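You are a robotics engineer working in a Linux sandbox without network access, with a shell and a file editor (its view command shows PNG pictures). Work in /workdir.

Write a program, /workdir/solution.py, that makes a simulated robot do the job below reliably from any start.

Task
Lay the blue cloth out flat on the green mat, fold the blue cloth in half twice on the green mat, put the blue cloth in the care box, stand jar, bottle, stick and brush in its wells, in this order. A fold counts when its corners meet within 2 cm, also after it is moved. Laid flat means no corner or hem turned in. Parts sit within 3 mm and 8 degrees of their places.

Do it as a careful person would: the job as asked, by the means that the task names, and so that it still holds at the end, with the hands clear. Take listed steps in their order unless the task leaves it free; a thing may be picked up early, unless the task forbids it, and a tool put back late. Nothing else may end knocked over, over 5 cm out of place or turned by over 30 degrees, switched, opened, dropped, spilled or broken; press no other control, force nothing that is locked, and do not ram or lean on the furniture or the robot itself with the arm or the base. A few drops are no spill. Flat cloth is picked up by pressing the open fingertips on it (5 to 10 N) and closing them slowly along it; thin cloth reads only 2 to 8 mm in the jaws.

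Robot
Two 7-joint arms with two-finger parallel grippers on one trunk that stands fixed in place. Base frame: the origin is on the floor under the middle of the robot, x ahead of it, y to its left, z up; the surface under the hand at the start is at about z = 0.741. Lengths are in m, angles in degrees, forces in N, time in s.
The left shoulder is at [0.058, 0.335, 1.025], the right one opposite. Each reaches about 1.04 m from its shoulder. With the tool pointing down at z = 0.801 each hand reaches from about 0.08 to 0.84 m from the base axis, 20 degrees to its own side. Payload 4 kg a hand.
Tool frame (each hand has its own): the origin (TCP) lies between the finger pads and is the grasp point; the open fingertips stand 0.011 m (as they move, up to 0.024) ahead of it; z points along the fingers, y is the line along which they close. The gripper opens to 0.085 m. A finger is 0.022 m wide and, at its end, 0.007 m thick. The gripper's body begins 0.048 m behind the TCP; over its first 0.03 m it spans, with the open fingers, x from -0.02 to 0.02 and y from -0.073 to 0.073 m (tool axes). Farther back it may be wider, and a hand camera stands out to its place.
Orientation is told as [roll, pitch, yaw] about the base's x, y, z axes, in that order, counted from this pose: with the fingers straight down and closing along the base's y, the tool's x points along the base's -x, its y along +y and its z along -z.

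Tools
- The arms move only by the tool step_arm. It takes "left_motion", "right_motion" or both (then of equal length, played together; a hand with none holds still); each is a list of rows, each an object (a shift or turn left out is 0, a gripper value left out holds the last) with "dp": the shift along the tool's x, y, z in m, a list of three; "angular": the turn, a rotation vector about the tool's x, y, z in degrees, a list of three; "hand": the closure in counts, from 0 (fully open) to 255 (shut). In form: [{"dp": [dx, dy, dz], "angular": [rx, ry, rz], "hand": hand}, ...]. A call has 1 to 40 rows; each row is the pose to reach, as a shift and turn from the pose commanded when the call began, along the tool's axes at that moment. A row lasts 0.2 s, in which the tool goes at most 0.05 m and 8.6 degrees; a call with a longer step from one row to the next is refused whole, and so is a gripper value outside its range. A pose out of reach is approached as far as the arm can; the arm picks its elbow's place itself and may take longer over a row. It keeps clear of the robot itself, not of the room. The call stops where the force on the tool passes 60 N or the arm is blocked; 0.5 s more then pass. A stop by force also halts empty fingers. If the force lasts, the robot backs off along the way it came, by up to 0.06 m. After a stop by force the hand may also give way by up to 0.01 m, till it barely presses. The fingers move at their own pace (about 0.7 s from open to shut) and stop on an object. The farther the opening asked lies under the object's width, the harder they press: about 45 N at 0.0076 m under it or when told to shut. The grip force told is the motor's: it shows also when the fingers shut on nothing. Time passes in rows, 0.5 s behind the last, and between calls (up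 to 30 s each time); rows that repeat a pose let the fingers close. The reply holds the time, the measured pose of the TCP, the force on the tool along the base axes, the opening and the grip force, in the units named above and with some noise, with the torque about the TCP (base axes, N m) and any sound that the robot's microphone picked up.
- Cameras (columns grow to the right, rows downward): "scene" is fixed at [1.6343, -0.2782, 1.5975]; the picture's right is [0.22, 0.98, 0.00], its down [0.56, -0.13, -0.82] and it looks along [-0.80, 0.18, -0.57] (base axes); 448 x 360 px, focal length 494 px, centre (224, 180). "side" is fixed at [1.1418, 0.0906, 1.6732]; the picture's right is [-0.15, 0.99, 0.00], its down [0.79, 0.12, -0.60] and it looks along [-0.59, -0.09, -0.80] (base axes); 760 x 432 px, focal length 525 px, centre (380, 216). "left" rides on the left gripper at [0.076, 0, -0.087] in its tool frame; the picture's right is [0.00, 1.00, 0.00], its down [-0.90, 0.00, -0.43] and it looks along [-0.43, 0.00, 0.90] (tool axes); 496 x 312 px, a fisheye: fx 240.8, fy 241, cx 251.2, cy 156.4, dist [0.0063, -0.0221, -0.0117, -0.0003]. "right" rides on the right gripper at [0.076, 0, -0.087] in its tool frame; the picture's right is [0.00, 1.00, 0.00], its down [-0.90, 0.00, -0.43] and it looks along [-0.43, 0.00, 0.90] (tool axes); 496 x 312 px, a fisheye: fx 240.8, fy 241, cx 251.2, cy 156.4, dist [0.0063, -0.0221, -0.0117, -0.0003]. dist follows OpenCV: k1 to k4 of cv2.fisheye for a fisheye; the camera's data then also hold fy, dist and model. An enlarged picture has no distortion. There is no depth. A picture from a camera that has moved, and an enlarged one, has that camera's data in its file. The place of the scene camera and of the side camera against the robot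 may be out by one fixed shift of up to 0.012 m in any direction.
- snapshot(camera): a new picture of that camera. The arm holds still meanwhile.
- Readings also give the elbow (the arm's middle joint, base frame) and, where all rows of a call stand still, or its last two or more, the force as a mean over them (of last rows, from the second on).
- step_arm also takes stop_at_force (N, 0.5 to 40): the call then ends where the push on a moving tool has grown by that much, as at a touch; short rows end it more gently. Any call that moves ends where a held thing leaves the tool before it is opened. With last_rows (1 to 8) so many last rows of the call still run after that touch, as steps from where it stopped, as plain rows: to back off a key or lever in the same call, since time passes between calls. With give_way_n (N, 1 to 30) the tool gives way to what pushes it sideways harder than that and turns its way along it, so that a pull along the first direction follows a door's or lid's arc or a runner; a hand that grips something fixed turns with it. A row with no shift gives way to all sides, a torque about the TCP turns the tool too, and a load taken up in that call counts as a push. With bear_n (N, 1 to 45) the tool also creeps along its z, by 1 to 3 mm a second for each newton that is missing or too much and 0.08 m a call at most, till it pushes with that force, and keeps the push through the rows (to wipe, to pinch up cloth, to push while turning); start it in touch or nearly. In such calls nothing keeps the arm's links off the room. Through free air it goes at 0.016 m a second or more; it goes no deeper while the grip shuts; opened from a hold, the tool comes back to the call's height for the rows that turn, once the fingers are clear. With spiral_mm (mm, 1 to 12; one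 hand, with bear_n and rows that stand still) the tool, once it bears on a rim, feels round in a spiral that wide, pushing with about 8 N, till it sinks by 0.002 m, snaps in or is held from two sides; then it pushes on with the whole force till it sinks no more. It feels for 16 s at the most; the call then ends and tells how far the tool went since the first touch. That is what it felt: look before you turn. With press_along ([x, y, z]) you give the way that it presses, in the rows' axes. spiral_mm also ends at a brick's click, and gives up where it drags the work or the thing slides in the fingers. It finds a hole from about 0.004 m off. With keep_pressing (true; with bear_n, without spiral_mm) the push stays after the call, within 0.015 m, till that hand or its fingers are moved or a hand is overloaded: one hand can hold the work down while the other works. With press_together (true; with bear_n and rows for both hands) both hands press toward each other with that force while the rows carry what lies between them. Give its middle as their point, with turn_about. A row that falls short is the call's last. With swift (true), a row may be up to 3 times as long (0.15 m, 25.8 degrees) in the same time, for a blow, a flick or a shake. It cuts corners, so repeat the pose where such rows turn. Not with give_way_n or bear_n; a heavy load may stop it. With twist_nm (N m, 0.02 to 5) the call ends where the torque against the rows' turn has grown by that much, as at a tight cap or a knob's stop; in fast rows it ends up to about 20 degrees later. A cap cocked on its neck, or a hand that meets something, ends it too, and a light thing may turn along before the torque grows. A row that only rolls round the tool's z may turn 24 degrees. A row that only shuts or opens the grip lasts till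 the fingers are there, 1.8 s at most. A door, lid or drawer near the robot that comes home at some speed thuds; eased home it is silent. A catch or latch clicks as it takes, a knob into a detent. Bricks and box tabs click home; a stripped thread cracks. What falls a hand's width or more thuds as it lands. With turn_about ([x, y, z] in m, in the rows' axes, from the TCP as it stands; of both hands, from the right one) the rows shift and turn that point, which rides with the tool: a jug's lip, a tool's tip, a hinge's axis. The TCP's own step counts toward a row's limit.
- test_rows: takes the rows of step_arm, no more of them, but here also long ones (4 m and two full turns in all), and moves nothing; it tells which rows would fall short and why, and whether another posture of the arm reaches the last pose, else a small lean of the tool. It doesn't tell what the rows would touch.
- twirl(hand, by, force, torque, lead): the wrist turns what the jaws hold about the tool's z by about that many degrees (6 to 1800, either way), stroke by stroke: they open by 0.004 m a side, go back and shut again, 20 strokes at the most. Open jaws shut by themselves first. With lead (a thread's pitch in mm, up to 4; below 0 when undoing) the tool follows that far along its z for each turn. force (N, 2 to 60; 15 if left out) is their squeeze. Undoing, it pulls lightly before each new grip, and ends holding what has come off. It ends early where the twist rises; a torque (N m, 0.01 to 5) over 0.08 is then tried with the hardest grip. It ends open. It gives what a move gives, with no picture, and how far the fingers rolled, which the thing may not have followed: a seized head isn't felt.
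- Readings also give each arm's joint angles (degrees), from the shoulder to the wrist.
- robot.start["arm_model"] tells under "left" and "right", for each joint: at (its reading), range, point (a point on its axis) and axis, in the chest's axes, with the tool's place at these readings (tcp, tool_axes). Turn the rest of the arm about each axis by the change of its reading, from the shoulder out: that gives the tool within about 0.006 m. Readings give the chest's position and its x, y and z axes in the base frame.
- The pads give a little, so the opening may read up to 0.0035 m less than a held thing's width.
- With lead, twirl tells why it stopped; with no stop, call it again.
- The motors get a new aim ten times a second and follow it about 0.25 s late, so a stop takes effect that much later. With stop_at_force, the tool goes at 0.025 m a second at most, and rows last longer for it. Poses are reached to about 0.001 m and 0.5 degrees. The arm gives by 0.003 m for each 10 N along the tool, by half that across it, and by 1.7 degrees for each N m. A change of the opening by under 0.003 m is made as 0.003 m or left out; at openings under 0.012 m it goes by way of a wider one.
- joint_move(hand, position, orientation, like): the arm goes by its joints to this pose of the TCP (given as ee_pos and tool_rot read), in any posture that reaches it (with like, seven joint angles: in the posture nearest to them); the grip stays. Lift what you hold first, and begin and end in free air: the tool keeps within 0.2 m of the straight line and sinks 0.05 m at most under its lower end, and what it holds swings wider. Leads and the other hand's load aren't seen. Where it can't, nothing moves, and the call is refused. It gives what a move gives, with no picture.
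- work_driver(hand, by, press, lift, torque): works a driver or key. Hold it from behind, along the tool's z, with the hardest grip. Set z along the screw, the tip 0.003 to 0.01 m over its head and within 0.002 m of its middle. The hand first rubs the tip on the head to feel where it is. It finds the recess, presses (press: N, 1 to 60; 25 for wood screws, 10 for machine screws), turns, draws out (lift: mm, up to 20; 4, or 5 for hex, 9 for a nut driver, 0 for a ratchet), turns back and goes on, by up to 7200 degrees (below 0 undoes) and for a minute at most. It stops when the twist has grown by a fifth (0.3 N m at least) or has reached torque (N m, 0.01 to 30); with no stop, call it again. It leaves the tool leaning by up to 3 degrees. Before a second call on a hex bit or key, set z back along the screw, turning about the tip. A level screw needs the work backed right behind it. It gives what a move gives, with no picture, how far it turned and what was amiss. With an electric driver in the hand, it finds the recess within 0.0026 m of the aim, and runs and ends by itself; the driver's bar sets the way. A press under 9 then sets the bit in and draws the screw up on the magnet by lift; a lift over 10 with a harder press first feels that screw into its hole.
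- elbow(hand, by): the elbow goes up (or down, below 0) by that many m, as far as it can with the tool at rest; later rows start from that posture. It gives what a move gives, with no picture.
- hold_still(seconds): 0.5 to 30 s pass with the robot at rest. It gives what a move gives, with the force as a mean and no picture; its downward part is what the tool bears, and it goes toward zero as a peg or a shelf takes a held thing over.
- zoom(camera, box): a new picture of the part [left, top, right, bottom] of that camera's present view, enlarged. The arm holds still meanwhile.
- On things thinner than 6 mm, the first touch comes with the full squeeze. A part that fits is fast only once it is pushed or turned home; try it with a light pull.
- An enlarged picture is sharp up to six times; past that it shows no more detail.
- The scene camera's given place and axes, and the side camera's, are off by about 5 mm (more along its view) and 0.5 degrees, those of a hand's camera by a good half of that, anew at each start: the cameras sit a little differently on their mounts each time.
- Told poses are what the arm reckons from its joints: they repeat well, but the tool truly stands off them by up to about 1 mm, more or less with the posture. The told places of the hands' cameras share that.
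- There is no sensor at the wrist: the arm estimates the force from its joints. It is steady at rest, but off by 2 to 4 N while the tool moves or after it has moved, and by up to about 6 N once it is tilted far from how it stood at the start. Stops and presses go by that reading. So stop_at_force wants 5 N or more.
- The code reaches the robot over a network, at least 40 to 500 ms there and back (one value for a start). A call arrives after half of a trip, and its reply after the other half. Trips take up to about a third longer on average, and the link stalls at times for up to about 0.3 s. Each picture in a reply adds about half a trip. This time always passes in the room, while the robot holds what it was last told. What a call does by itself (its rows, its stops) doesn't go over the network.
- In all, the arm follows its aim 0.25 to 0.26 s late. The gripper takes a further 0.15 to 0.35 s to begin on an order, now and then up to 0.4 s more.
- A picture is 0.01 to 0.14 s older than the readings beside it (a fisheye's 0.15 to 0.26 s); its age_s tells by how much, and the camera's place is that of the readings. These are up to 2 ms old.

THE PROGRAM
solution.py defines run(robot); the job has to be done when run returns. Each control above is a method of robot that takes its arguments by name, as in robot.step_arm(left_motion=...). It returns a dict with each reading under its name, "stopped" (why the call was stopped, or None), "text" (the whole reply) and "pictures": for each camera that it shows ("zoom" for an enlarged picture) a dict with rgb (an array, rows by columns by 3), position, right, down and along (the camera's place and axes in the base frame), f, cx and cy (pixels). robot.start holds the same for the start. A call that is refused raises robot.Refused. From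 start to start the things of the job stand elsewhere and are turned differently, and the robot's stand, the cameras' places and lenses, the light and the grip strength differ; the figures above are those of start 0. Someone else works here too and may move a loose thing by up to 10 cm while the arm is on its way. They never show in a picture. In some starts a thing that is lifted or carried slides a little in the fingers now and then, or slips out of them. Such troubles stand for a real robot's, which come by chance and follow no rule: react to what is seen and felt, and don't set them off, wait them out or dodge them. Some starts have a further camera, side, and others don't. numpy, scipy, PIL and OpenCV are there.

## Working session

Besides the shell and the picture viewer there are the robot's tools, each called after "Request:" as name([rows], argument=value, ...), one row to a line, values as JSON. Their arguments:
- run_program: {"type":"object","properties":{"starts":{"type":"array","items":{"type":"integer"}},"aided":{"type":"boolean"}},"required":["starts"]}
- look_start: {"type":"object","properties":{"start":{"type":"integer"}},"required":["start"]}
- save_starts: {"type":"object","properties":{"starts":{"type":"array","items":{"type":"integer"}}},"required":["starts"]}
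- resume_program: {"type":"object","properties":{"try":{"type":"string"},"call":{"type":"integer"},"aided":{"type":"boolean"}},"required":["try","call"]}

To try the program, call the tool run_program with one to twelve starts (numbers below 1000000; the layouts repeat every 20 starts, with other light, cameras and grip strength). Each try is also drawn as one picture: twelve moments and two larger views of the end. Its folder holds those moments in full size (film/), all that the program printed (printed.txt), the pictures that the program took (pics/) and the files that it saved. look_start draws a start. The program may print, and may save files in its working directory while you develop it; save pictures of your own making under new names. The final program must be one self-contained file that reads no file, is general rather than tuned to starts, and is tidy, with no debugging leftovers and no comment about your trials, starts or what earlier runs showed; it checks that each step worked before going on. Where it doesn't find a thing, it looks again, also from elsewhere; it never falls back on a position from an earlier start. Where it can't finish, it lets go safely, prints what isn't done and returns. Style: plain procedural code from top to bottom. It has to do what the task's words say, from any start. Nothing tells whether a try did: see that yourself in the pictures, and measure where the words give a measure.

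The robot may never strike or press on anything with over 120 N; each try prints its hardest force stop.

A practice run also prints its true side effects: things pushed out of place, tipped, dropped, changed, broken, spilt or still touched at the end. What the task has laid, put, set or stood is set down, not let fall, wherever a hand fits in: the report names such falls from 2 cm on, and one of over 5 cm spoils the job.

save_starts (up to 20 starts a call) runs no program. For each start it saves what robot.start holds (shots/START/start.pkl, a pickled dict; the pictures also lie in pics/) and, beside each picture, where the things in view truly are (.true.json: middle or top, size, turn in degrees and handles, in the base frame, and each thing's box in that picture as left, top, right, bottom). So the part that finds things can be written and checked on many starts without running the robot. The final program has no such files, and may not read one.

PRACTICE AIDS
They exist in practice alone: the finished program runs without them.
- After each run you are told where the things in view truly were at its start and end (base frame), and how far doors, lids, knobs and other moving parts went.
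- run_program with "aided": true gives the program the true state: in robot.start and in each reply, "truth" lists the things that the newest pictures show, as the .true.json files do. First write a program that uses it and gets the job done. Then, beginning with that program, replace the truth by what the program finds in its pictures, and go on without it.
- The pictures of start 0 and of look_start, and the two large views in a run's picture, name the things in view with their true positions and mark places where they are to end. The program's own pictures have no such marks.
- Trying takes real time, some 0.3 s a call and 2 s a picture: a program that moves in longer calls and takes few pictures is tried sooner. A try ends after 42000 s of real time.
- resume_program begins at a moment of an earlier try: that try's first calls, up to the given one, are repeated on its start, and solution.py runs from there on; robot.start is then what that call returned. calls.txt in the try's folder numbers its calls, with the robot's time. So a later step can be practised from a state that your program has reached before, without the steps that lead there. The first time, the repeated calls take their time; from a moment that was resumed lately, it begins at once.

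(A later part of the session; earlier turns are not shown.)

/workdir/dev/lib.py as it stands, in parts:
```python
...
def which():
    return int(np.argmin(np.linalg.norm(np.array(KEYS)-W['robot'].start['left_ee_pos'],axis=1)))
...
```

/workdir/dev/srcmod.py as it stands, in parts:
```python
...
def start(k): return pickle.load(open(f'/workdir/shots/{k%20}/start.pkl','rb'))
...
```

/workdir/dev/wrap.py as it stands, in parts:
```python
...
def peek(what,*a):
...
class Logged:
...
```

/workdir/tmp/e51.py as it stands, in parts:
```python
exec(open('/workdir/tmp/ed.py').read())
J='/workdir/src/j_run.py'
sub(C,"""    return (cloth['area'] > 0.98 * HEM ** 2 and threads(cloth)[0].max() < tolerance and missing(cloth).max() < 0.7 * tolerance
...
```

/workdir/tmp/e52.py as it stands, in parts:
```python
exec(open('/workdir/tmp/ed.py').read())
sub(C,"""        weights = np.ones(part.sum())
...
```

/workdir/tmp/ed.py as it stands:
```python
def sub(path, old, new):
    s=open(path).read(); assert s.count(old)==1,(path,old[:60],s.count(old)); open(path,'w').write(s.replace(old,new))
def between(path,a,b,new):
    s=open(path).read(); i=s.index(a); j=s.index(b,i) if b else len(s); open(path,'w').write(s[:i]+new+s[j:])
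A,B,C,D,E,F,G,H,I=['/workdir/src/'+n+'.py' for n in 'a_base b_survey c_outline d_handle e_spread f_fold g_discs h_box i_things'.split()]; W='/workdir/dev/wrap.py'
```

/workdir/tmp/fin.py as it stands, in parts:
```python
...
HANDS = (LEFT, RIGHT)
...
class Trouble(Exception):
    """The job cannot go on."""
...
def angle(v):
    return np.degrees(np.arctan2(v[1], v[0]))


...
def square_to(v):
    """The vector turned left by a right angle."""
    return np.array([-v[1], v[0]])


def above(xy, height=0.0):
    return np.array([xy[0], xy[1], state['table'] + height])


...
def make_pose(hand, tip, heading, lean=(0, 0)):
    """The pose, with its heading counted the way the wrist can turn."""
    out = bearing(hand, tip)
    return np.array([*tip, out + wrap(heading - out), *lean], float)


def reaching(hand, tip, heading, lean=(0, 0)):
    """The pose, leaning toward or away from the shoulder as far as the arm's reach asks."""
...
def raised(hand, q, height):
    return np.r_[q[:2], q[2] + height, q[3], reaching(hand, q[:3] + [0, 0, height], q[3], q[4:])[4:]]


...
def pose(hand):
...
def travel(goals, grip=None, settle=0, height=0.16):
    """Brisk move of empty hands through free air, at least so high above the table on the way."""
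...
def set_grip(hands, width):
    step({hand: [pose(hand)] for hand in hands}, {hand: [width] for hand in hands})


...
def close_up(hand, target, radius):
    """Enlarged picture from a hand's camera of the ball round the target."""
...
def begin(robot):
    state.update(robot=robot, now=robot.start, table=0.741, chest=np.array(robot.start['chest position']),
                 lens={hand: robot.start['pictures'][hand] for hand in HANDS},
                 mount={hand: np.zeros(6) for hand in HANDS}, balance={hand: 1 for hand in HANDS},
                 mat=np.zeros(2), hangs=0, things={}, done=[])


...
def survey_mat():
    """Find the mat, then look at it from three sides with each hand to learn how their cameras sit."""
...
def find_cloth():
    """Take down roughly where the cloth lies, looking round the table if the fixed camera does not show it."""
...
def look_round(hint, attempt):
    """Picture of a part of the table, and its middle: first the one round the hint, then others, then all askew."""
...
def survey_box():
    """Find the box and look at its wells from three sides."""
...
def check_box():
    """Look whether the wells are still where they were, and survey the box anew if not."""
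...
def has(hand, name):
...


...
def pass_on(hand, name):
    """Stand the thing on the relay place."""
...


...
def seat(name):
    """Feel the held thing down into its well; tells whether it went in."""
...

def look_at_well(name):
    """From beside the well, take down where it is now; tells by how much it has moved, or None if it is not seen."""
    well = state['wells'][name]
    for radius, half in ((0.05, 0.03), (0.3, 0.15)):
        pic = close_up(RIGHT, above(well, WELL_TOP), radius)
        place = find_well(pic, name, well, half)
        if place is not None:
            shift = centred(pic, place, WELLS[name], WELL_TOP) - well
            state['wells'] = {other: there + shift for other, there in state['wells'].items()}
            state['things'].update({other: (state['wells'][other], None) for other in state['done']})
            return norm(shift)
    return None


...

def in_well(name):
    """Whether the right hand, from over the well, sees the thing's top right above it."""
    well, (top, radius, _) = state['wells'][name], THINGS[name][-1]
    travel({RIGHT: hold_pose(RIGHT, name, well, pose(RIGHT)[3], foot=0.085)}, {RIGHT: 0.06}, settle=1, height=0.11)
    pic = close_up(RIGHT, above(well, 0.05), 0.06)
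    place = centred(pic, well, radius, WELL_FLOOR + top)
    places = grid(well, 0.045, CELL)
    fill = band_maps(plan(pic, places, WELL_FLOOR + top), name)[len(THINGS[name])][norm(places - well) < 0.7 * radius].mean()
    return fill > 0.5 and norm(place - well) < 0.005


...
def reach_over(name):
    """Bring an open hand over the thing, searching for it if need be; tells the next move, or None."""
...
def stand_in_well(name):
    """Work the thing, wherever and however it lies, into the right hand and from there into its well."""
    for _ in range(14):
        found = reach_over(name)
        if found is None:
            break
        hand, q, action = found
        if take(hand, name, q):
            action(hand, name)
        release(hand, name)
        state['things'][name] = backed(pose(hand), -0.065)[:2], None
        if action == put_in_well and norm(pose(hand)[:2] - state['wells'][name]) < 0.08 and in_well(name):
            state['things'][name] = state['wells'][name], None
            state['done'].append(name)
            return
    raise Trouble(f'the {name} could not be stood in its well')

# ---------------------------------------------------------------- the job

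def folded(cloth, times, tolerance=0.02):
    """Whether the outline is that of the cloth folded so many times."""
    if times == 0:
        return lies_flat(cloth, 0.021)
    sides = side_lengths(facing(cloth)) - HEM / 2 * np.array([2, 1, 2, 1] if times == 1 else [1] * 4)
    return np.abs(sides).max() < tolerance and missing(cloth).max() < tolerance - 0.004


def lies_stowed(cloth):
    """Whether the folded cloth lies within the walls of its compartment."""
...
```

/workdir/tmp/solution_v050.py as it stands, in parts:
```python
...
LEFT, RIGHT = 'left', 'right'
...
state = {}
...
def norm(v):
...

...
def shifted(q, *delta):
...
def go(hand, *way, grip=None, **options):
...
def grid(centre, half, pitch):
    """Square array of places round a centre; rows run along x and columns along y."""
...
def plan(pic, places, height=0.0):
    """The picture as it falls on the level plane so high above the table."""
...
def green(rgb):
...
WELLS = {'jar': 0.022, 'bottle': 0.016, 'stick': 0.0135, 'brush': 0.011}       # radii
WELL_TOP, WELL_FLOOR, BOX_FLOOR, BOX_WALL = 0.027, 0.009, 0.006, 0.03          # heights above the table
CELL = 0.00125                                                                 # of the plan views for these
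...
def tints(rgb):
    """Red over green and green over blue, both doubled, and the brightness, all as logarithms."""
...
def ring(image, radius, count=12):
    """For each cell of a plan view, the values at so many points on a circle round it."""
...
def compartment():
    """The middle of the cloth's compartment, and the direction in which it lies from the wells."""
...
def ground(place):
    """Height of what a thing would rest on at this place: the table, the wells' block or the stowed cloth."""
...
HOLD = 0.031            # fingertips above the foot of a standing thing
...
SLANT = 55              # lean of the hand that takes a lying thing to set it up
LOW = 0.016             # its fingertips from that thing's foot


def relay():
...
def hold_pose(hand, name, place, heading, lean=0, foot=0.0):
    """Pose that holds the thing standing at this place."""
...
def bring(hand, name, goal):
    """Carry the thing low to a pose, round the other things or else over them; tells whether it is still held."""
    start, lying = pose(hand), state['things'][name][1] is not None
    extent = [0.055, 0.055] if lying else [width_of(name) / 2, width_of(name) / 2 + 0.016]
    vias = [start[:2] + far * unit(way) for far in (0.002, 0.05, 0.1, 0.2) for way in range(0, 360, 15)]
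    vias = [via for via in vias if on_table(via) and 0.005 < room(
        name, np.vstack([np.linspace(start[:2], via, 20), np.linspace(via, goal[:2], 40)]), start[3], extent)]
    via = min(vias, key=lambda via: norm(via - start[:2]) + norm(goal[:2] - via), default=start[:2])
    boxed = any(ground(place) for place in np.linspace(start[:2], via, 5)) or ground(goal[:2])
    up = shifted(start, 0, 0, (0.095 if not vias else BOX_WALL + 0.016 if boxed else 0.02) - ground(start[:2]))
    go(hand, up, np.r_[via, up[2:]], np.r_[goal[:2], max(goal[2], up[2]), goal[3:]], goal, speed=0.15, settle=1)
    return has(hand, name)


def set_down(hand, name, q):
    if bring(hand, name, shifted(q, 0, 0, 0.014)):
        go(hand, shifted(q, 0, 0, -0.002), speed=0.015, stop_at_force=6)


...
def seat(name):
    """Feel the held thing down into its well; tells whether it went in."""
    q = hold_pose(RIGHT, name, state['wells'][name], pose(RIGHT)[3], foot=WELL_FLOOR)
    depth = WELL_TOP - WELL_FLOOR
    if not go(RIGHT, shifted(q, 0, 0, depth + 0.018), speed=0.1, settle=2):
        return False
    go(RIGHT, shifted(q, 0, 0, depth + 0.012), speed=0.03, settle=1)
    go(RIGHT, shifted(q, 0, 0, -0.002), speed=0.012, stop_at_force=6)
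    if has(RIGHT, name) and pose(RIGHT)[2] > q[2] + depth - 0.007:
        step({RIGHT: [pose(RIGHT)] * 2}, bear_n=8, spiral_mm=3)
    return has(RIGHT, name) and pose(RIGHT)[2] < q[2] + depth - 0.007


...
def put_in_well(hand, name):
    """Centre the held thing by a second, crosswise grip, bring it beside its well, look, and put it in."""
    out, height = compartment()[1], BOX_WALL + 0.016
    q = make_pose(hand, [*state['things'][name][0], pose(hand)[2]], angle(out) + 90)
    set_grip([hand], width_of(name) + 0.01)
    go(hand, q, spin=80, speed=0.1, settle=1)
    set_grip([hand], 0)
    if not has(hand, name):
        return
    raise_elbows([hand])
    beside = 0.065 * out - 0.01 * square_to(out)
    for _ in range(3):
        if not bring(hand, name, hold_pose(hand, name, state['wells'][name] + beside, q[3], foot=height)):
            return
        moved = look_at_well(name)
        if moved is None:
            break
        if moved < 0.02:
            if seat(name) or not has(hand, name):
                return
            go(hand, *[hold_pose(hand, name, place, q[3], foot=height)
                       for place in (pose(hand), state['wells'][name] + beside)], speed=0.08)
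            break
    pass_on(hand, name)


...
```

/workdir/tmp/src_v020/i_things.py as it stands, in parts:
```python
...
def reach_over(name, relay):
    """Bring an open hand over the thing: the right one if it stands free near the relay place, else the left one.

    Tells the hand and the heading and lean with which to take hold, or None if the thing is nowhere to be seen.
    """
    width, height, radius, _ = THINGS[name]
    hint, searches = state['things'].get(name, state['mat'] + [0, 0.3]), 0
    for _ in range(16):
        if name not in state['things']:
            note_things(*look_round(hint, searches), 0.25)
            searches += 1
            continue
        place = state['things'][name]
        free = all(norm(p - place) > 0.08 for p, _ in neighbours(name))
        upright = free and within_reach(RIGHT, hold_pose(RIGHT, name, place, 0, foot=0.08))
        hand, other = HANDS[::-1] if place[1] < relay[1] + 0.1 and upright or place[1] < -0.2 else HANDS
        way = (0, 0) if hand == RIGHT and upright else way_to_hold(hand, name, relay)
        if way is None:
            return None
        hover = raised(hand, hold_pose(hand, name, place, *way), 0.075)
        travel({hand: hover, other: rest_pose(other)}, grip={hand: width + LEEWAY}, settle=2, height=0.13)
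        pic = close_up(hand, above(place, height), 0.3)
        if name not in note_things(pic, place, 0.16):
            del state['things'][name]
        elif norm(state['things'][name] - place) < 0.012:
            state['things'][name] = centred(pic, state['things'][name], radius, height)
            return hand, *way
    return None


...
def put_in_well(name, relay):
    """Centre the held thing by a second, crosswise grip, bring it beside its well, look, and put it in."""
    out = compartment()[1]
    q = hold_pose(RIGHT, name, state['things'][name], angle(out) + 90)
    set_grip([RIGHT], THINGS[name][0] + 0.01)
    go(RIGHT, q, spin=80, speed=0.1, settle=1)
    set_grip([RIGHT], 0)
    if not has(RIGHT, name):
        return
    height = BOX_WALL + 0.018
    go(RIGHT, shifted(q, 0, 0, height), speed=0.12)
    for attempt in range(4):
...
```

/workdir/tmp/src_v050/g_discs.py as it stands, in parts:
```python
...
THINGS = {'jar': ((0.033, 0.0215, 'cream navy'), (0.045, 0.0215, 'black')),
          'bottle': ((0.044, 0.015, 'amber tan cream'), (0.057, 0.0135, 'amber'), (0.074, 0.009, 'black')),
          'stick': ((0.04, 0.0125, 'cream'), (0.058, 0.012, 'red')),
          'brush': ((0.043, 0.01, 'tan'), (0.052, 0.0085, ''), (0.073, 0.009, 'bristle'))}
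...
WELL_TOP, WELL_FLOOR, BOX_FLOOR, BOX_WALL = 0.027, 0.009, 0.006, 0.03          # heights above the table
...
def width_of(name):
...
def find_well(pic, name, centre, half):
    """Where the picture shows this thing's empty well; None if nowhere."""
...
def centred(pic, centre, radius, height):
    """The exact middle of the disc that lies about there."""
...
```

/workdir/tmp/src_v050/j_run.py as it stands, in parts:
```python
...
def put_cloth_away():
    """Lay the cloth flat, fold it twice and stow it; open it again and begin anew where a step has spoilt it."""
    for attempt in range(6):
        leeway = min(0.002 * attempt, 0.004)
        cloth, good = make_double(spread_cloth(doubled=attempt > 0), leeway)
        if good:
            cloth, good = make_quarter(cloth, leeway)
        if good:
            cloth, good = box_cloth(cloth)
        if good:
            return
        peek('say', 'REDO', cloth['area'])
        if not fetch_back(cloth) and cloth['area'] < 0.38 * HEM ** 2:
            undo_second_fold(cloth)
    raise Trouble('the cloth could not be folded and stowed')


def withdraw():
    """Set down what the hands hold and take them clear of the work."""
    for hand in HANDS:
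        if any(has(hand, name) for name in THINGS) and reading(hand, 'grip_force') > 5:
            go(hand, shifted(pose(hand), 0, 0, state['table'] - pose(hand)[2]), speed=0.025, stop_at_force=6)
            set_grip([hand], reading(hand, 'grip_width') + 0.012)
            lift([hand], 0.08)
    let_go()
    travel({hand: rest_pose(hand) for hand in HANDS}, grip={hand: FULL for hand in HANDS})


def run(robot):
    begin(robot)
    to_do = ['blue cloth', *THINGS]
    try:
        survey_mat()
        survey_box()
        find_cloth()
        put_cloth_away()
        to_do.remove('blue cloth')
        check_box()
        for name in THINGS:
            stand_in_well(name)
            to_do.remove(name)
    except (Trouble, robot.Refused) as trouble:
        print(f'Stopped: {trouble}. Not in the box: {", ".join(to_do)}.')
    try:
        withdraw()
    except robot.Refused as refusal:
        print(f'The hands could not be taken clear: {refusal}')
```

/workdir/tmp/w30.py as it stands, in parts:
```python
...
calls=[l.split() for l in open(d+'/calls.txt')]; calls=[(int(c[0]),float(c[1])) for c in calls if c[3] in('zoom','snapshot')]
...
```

View /workdir/tmp/t.png

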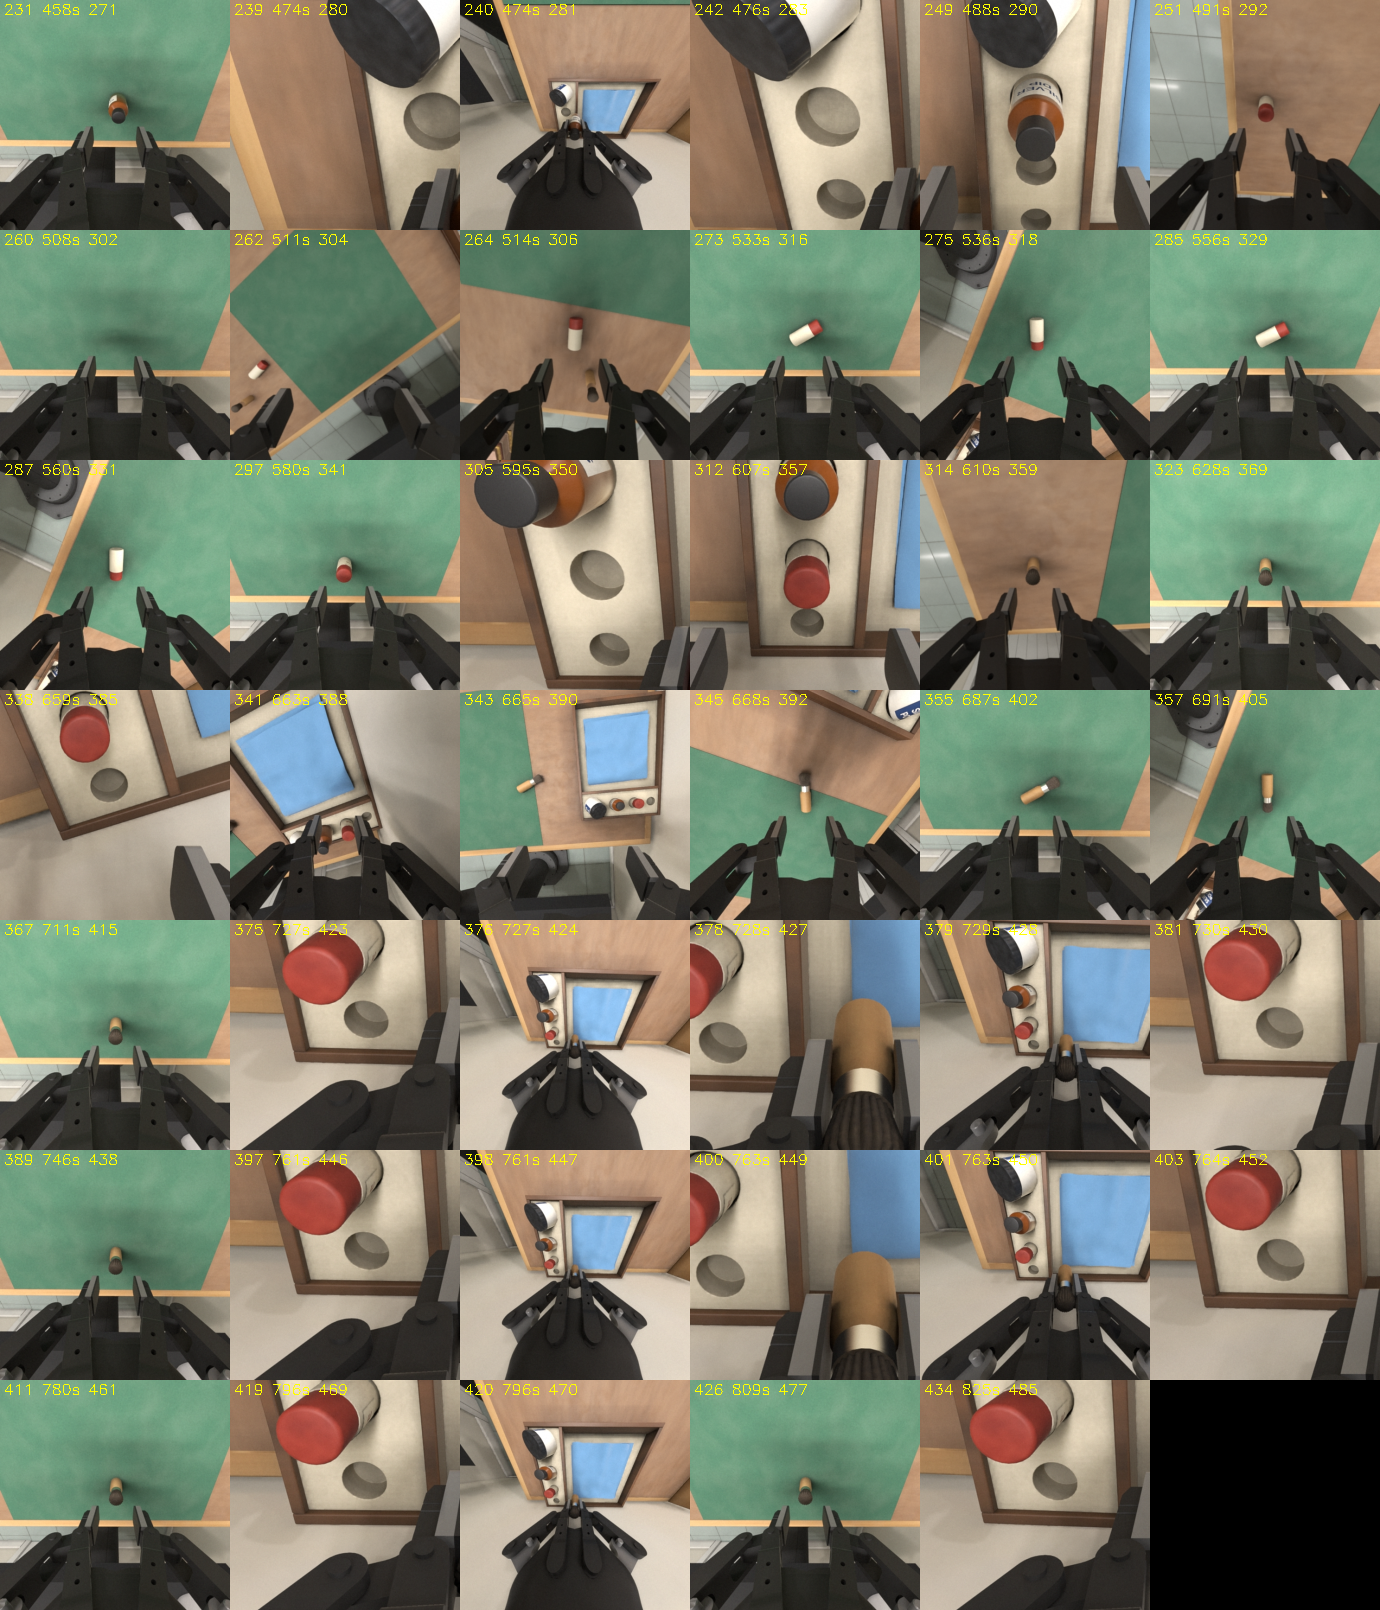

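```bash
cd /workdir && python3 - <<'EOF'
import cv2,numpy as np
T=[]
for n in (204,207,281):
    im=cv2.imread(f'runs/050_start207/pics/{n}_zoom.png'); print(im.shape); h,w=im.shape[:2]
    T.append(cv2.resize(im[int(.33*h):int(.68*h),int(.32*w):int(.67*w)],(500,500),interpolation=cv2.INTER_CUBIC))
cv2.imwrite('tmp/t.png',np.hstack(T))
EOF
ls runs/050_start207/film
```

```text
(496, 496, 3)
(496, 496, 3)
(496, 496, 3)
00_0s.png
01_30s.png
02_72s.png
03_119s.png
04_170s.png
05_244s.png
06_342s.png
07_474s.png
08_656s.png
09_766s.png
10_897s.png
11_1039s.png
```

View /workdir/tmp/t.png

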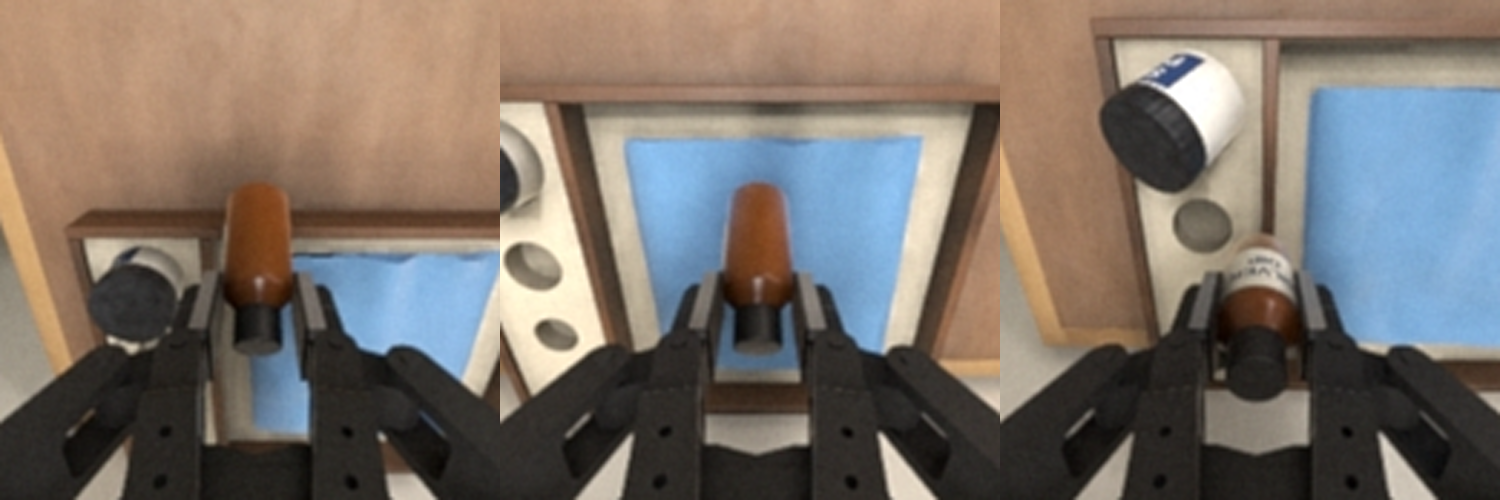

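```bash
cd /workdir && grep -h " down " runs/*/notes.txt | python3 -c "
import sys,re,json
z=[]
for l in sys.stdin:
    m=re.search(r'down (\[[^\]]*\])',l)
    if m: z.append(round(json.loads(m.group(1))[2]*1000))
import collections; print(len(z),sorted(collections.Counter(z).items()))"; grep -H "spiral" runs/*/notes.txt | cut -c1-200 | tail; grep -H " well " runs/*/notes.txt | grep -v "in well" | python3 -c "
import sys,re,json
for l in sys.stdin:
    m=re.search(r'well (\S+) (\[[^\]]*\])',l)
    if m and max(map(abs,json.loads(m.group(2))))>0.004: print(l.strip())"
```

```text
131 [(-1, 20), (0, 66), (1, 18), (2, 16), (3, 5), (4, 1), (5, 1), (14, 1), (16, 1), (18, 1), (23, 1)]
runs/020_start13/notes.txt:185.1 spiral [0.0329, 0.0303, 0.0218] None 
runs/043_start57/notes.txt:352.9 spiral [0.0018, -0.0031, -0.0007] stopped in row 2 (right hand): it sank and bears again, or is held from two sides; the commanded pose is now the measured one
runs/048_start122/notes.txt:387.0 spiral [-0.0014, -0.0024, 0.0002] None
runs/048_start134/notes.txt:335.4 spiral [-0.0027, 0.0011, -0.0002] stopped in row 2 (right hand): it sank and bears again, or is held from two sides; the commanded pose is now the measured one
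runs/043_start49/notes.txt:699.5 well 0.3 [0.008, 0.0283]
runs/043_start49/notes.txt:771.6 well 0.05 [0.0195, 0.0002]
runs/043_start49/notes.txt:839.8 well 0.05 [0.019, -0.0001]
runs/043_start49/notes.txt:887.2 well 0.05 [0.0053, -0.0001]
```

```bash
cd /workdir && python3 - <<'EOF'
import glob,os
for d in sorted(glob.glob('runs/050_*')):
    c=[l.split() for l in open(d+'/calls.txt')]
    gaps=[(b[0],round(float(b[1])-float(a[1]),1)) for a,b in zip(c,c[1:]) if float(b[1])-float(a[1])>9]
    print(d[-3:],len(c),c[-1][1],gaps,[x[0] for x in c if x[3].startswith('joint')])
EOF
python3 tmp/w30.py 50 210 200 730 170 9
```

```text
200 319 682.0 [] []
201 235 479.0 [('77', 9.7)] []
202 229 486.8 [('179', 18.5)] []
203 240 482.9 [] []
204 223 470.8 [] ['2']
205 237 442.4 [('89', 9.2)] []
206 216 414.1 [] []
207 548 1039.3 [('179', 17.3)] ['336', '492']
208 214 444.8 [('100', 12.8)] []
209 219 411.7 [] []
210 392 727.1 [] []
211 238 446.2 [] []
54
```

View /workdir/tmp/t.png

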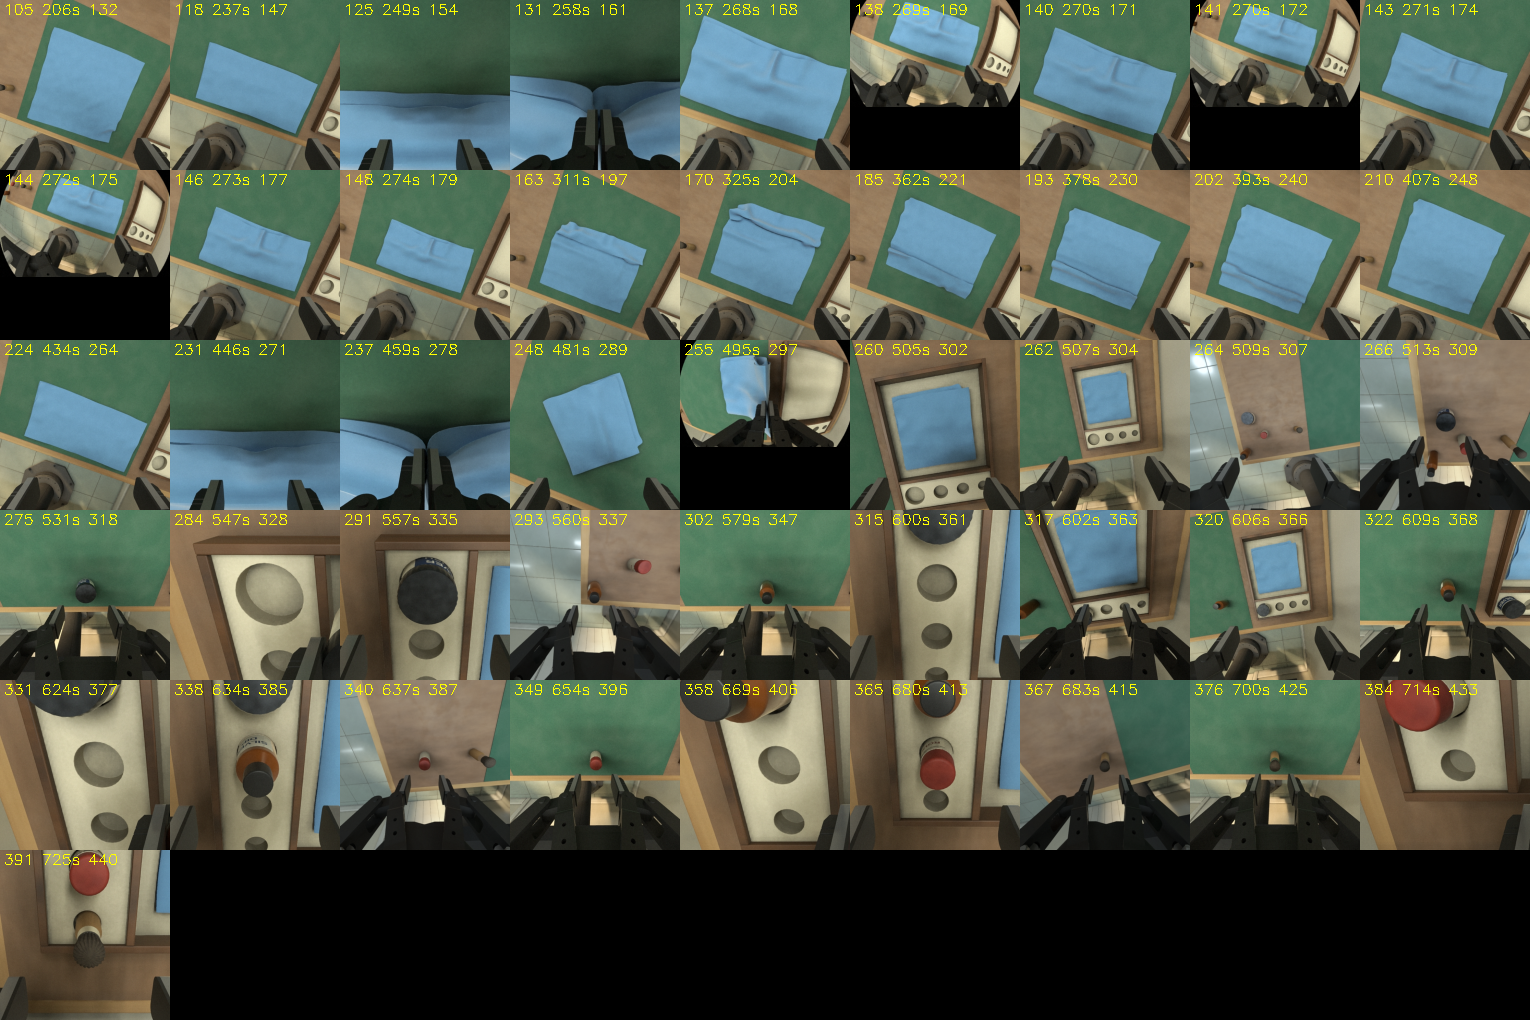

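```bash
cd /workdir
cat > tmp/e53.py <<'EOF'
exec(open('/workdir/tmp/ed.py').read())
J='/workdir/src/j_run.py'
sub(I,"""LOW = 0.016             # its fingertips from that thing's foot
""","""LOW = 0.016             # its fingertips from that thing's foot
CLEAR = 0.062           # foot of a thing carried over the box: above its walls even if it slides in the fingers
""")
sub(I,"""    up = shifted(start, 0, 0, (0.095 if not vias else BOX_WALL + 0.016 if boxed else 0.02) - ground(start[:2]))
""","""    foot = 0.105 if not vias else CLEAR if boxed else 0.02
    up = shifted(start, 0, 0, max(state['table'] + foot + (0.004 if lying else HOLD) - start[2], 0))
""")
sub(I,"""def set_down(hand, name, q):
    if bring(hand, name, shifted(q, 0, 0, 0.014)):""","""def set_down(hand, name, q):
    if bring(hand, name, shifted(q, 0, 0, 0.025)):""")
sub(I,"""    if not go(RIGHT, shifted(q, 0, 0, depth + 0.018), speed=0.1, settle=2):
        return False
    go(RIGHT, shifted(q, 0, 0, depth + 0.012), speed=0.03, settle=1)
""","""    if not go(RIGHT, shifted(q, 0, 0, CLEAR - WELL_FLOOR), speed=0.1, settle=2):
        return False
    go(RIGHT, shifted(q, 0, 0, depth + 0.025), speed=0.03, settle=1)
""")
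sub(I,"    out, height = compartment()[1], BOX_WALL + 0.016\n","    out = compartment()[1]\n")
sub(I,"state['wells'][name] + beside, q[3], foot=height)):","state['wells'][name] + beside, q[3], foot=CLEAR)):")
sub(I,"hold_pose(hand, name, place, q[3], foot=height)","hold_pose(hand, name, place, q[3], foot=CLEAR)")
sub(G,"WELL_TOP, WELL_FLOOR, BOX_FLOOR, BOX_WALL = 0.027, 0.009, 0.006, 0.03          # heights","WELL_TOP, WELL_FLOOR, BOX_FLOOR = 0.027, 0.009, 0.006                          # heights")
EOF
python3 tmp/e53.py; grep -n BOX_WALL src/*.py; cat > tmp/w31.py <<'EOF'
# well scores in the narrow views of a final-build run
import sys,glob,os,cv2,json,numpy as np
sys.path.insert(0,'/workdir/tmp'); import solution_v050 as S
S.state['table']=0.741
M=[(.61,0),(.61,.05),(.56,-.1),(.56,-.05),(.61,-.1),(.51,-.1),(.56,-.1),(.61,-.05),(.51,-.15),(.61,-.15),(.71,-.1),(.56,-.05),(.61,0),(.61,0),(.66,-.1),(.51,0),(.51,-.05),(.51,0),(.56,-.1),(.66,0)]
def load(p):
    j=json.load(open(p[:-3]+'json')); j={k:np.array(v) if isinstance(v,list) else v for k,v in j.items()}; j['rgb']=cv2.imread(p)[...,::-1].astype(np.float32); return j
def score(pic,name,centre,half):
    places=S.grid(centre,half,S.CELL); image=cv2.GaussianBlur(S.tints(S.plan(pic,places,S.WELL_TOP)),(0,0),0.5)
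    inner,outer=S.ring(image,S.WELLS[name]-0.0015),S.ring(image,S.WELLS[name]+0.0015)
    s=np.sort(np.minimum(outer-inner,0.5)[...,2],0)[1:9].mean(0)
    for b in (inner,outer): s-=np.maximum(S.norm(b.mean(0)[...,:2]-[0.12,0.29])-0.25,0)
    i=np.unravel_index(s.argmax(),s.shape); far=S.norm(places-places[i])>0.008
    return s.max(),s[far].max()
for d in sorted(glob.glob(f'/workdir/runs/{int(sys.argv[1]):03d}_start*')):
    k=int(d.split('start')[1]); mat=np.array(M[k%20]); out=[]
    g=np.vstack([x[S.green(x)] for x in (load(p)['rgb'] for p in sorted(glob.glob(d+'/pics/0[01]?_right.png'))[1:4])]); bal=S.MAT_GREEN/np.median(g,0)
    for p in sorted(glob.glob(d+'/pics/*_zoom.png')):
        j=json.load(open(p[:-3]+'json'))
        if j['f']<500 or j['position'][2]>0.955: continue
        for n,y in zip(S.WELLS,(.07,.0116,-.0382,-.0828)):
            w=mat+[-0.134,-0.345+y]
            if np.linalg.norm(np.array(j['position'][:2])-w-[0.065,0.066])<0.015:
                pic=load(p); pic['rgb']=(pic['rgb']*bal).astype(np.float32); out.append('%s %.2f/%.2f'%(n[:2],*score(pic,n,w,0.03)))
    print(k,*out)
EOF
python3 tmp/w31.py 50
```

```text
200 ja 0.45/0.01 bo 0.47/0.01 st 0.48/0.04 br 0.49/0.05
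201 ja 0.45/0.01 bo 0.49/0.01 st 0.49/0.02 br 0.49/0.05
202 ja 0.38/0.01 bo 0.45/0.01 st 0.47/0.01 br 0.47/0.04
203 ja 0.43/0.01 bo 0.46/0.01 st 0.46/0.01 br 0.47/0.04
204 ja 0.45/0.01 bo 0.48/0.01 st 0.49/0.04 br 0.50/0.06
205 ja 0.43/0.01 bo 0.48/0.01 st 0.48/0.02 br 0.49/0.03
206 ja 0.44/0.01 bo 0.47/0.01 st 0.48/0.02 br 0.49/0.04
207 ja 0.34/0.01 bo 0.13/0.06 br 0.11/0.08 br 0.06/0.06
208 ja 0.39/0.01 bo 0.46/0.01 st 0.47/0.01 br 0.48/0.04
209 ja 0.41/0.01 bo 0.47/0.01 st 0.46/0.01 br 0.48/0.05
210 ja 0.45/0.01 bo 0.46/0.01 st 0.48/0.01 br 0.48/0.03
211 ja 0.38/0.02 bo 0.46/0.02 st 0.45/0.03 br 0.48/0.04
```

```bash
cd /workdir && cat >> tmp/w31.py <<'EOF'
if len(sys.argv)>2:
    d='/workdir/runs/050_start207'
    g=np.vstack([x[S.green(x)] for x in (load(p)['rgb'] for p in sorted(glob.glob(d+'/pics/0[01]?_right.png'))[1:4])]); bal=S.MAT_GREEN/np.median(g,0)
    for n,name,w,h in ((423,'brush',(.512,-.576),.03),(430,'brush',(.512,-.576),.03),(446,'brush',(.512,-.576),.03),(469,'brush',(.512,-.576),.03),(424,'brush',(.512,-.576),.15),(204,'bottle',(.476,-.383),.15),(207,'bottle',(.54,-.45),.15),(281,'bottle',(.476,-.48),.15)):
        pic=load(f'{d}/pics/{n}_zoom.png'); pic['rgb']=(pic['rgb']*bal).astype(np.float32); print(n,score(pic,name,np.array(w),h))
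EOF
python3 tmp/w31.py 99 x
```

```text
423 (np.float32(0.41257608), np.float32(0.052396357))
430 (np.float32(0.42588633), np.float32(0.04127705))
446 (np.float32(0.3987223), np.float32(0.049072236))
469 (np.float32(0.4143873), np.float32(0.059637725))
424 (np.float32(0.33160996), np.float32(0.19234604))
204 (np.float32(0.28718817), np.float32(0.15624562))
207 (np.float32(0.31099272), np.float32(0.24837641))
281 (np.float32(0.33689898), np.float32(0.24636918))
```

```bash
cd /workdir && cat > tmp/e54.py <<'EOF'
exec(open('/workdir/tmp/ed.py').read())
J='/workdir/src/j_run.py'
between(I,"def look_at_well(name):","def in_well(name):",'''def follow_well(pic, name, play):
    """Move what is known of the box to where the picture shows this thing's well, within so much of its old place."""
    well = state['wells'][name]
    place = find_well(pic, name, well, WELLS[name] + play)
    state['well lost'] = place is None
    if place is not None:
        shift = centred(pic, place, WELLS[name], WELL_TOP) - well
        state['wells'] = {other: there + shift for other, there in state['wells'].items()}
        state['things'].update({other: (state['wells'][other], None) for other in state['done']})
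        peek('say', 'well', play, shift)


def put_in_well(hand, name):
    """Centre the held thing by a second, crosswise grip, bring it beside its well, look, and put it in."""
    well, out = state['wells'][name], compartment()[1]
    q = make_pose(hand, [*state['things'][name][0], pose(hand)[2]], angle(out) + 90)
    set_grip([hand], width_of(name) + 0.01)
    go(hand, q, spin=80, speed=0.1, settle=1)
    set_grip([hand], 0)
    if not has(hand, name):
        return
    raise_elbows([hand])
    beside = hold_pose(hand, name, well + 0.065 * out - 0.01 * square_to(out), q[3], foot=CLEAR)
    if not bring(hand, name, beside):
        return
    follow_well(close_up(hand, above(well, WELL_TOP), 0.05), name, 0.02)
    if (state['well lost'] or not seat(name)) and has(hand, name):
        go(hand, hold_pose(hand, name, pose(hand), q[3], foot=CLEAR), beside, speed=0.08)
        pass_on(hand, name)


''')
sub(I,"""    for _ in range(14):
        found = reach_over(name)
""","""    for _ in range(16):
        if state['well lost']:
            follow_well(look_round(state['wells'][name], 0)[0], name, 0.13)
        found = reach_over(name)
""")
sub(I,"""    raise Trouble(f'the {name} could not be stood in its well')
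""","""    raise Trouble(f'the {name} could not be stood in its well')


def fill_wells():
    \"\"\"Stand the things in their wells in their order, and look at each of them again when all are in.\"\"\"
    check_box()
    for name in THINGS:
        stand_in_well(name)
    for name in THINGS:
        if not in_well(name):
            state['done'].remove(name)
            stand_in_well(name)
""")
sub(B,"""    state.update(robot=robot, now=robot.start, table=0.741, chest=np.array(robot.start['chest position']),
                 lens={hand: robot.start['pictures'][hand] for hand in HANDS},
                 mount={hand: np.zeros(6) for hand in HANDS}, balance={hand: 1 for hand in HANDS},
                 mat=np.zeros(2), hangs=0, things={}, done=[])
""","""    state.update({'robot': robot, 'now': robot.start, 'table': 0.741, 'chest': np.array(robot.start['chest position']),
                  'lens': {hand: robot.start['pictures'][hand] for hand in HANDS},
                  'mount': {hand: np.zeros(6) for hand in HANDS}, 'balance': {hand: 1 for hand in HANDS},
                  'mat': np.zeros(2), 'hangs': 0, 'stowed': False, 'well lost': False, 'things': {}, 'done': []})
""")
sub(J,"""        if good:
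            return
""","""        if good:
            state['stowed'] = True
            return
""")
between(J,"    to_do = ['blue cloth', *THINGS]","    try:\n        withdraw()","""    try:
        survey_mat()
        survey_box()
        find_cloth()
        put_cloth_away()
        fill_wells()
    except (Trouble, robot.Refused) as trouble:
        left = [] if state['stowed'] else ['blue cloth']
        left += [name for name in THINGS if name not in state['done']]
        print(f'Stopped: {trouble}. Not in the box: {", ".join(left)}.')
""")
EOF
python3 tmp/e54.py
cat > dev/u17.py <<'EOF'
# items only; the thing is made to hang low at its first try, and once the box is pushed
_elb=raise_elbows; SLID=set()
def raise_elbows(hands):
    if sys._getframe(1).f_code.co_name=='put_in_well':
        name=sys._getframe(1).f_locals['name']; k=list(THINGS).index(name)
        if name not in SLID and (k+which())%2==0:
            SLID.add(name); d=[0.008,0.021,0.018,0.022][k]; peek('say','FORCED',name,d)
            set_grip([RIGHT],width_of(name)+0.01); go(RIGHT,shifted(pose(RIGHT),0,0,d),speed=0.05,settle=1); set_grip([RIGHT],0)
    _elb(hands)
_stand=stand_in_well
def stand_in_well(name):
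    if which()%3==0 and name==list(THINGS)[1+which()//3%3] and 'box' not in SLID:
        SLID.add('box'); middle,out=compartment(); way=square_to(out); peek('say','PUSH',name)
        q=reaching(RIGHT,above(middle-0.02*out+0.085*way,0.016),angle(out)+90)
        travel({RIGHT:raised(RIGHT,q,0.1)},{RIGHT:0.0}); go(RIGHT,q,speed=0.08); go(RIGHT,shifted(q,*(0.055*way)),speed=0.04); go(RIGHT,shifted(q,*(0.045*way)),shifted(q,*(0.045*way),0.12),speed=0.08)
    _stand(name)
def job():
    survey_mat(); survey_box(); fill_wells()
def run(robot):
    begin(Logged(robot))
    try: job()
    except Trouble as e: print(e)
    except Exception as e:
        import traceback; print('CRASH',state['now']['time'],traceback.format_exc()[-300:])
    withdraw(); print('done',state['done'])
EOF
sed -i "/peek('score'/d" src/g_discs.py
python3 dev/final.py tmp/fin.py; bash dev/mk.sh dev/u17.py; timeout 250 python3 dev/fake.py 1 2>&1 | tail -5; timeout 250 python3 dev/fake.py 3 2>&1 | tail -5
```

```text
tmp/fin.py 1886 lines; longest 120
2010 solution.py
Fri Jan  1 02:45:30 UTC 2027
the bottle could not be stood in its well
done ['jar', 'stick', 'brush']
calls 238 time 386
the bottle could not be stood in its well
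done ['jar', 'stick', 'brush']
calls 236 time 389
```

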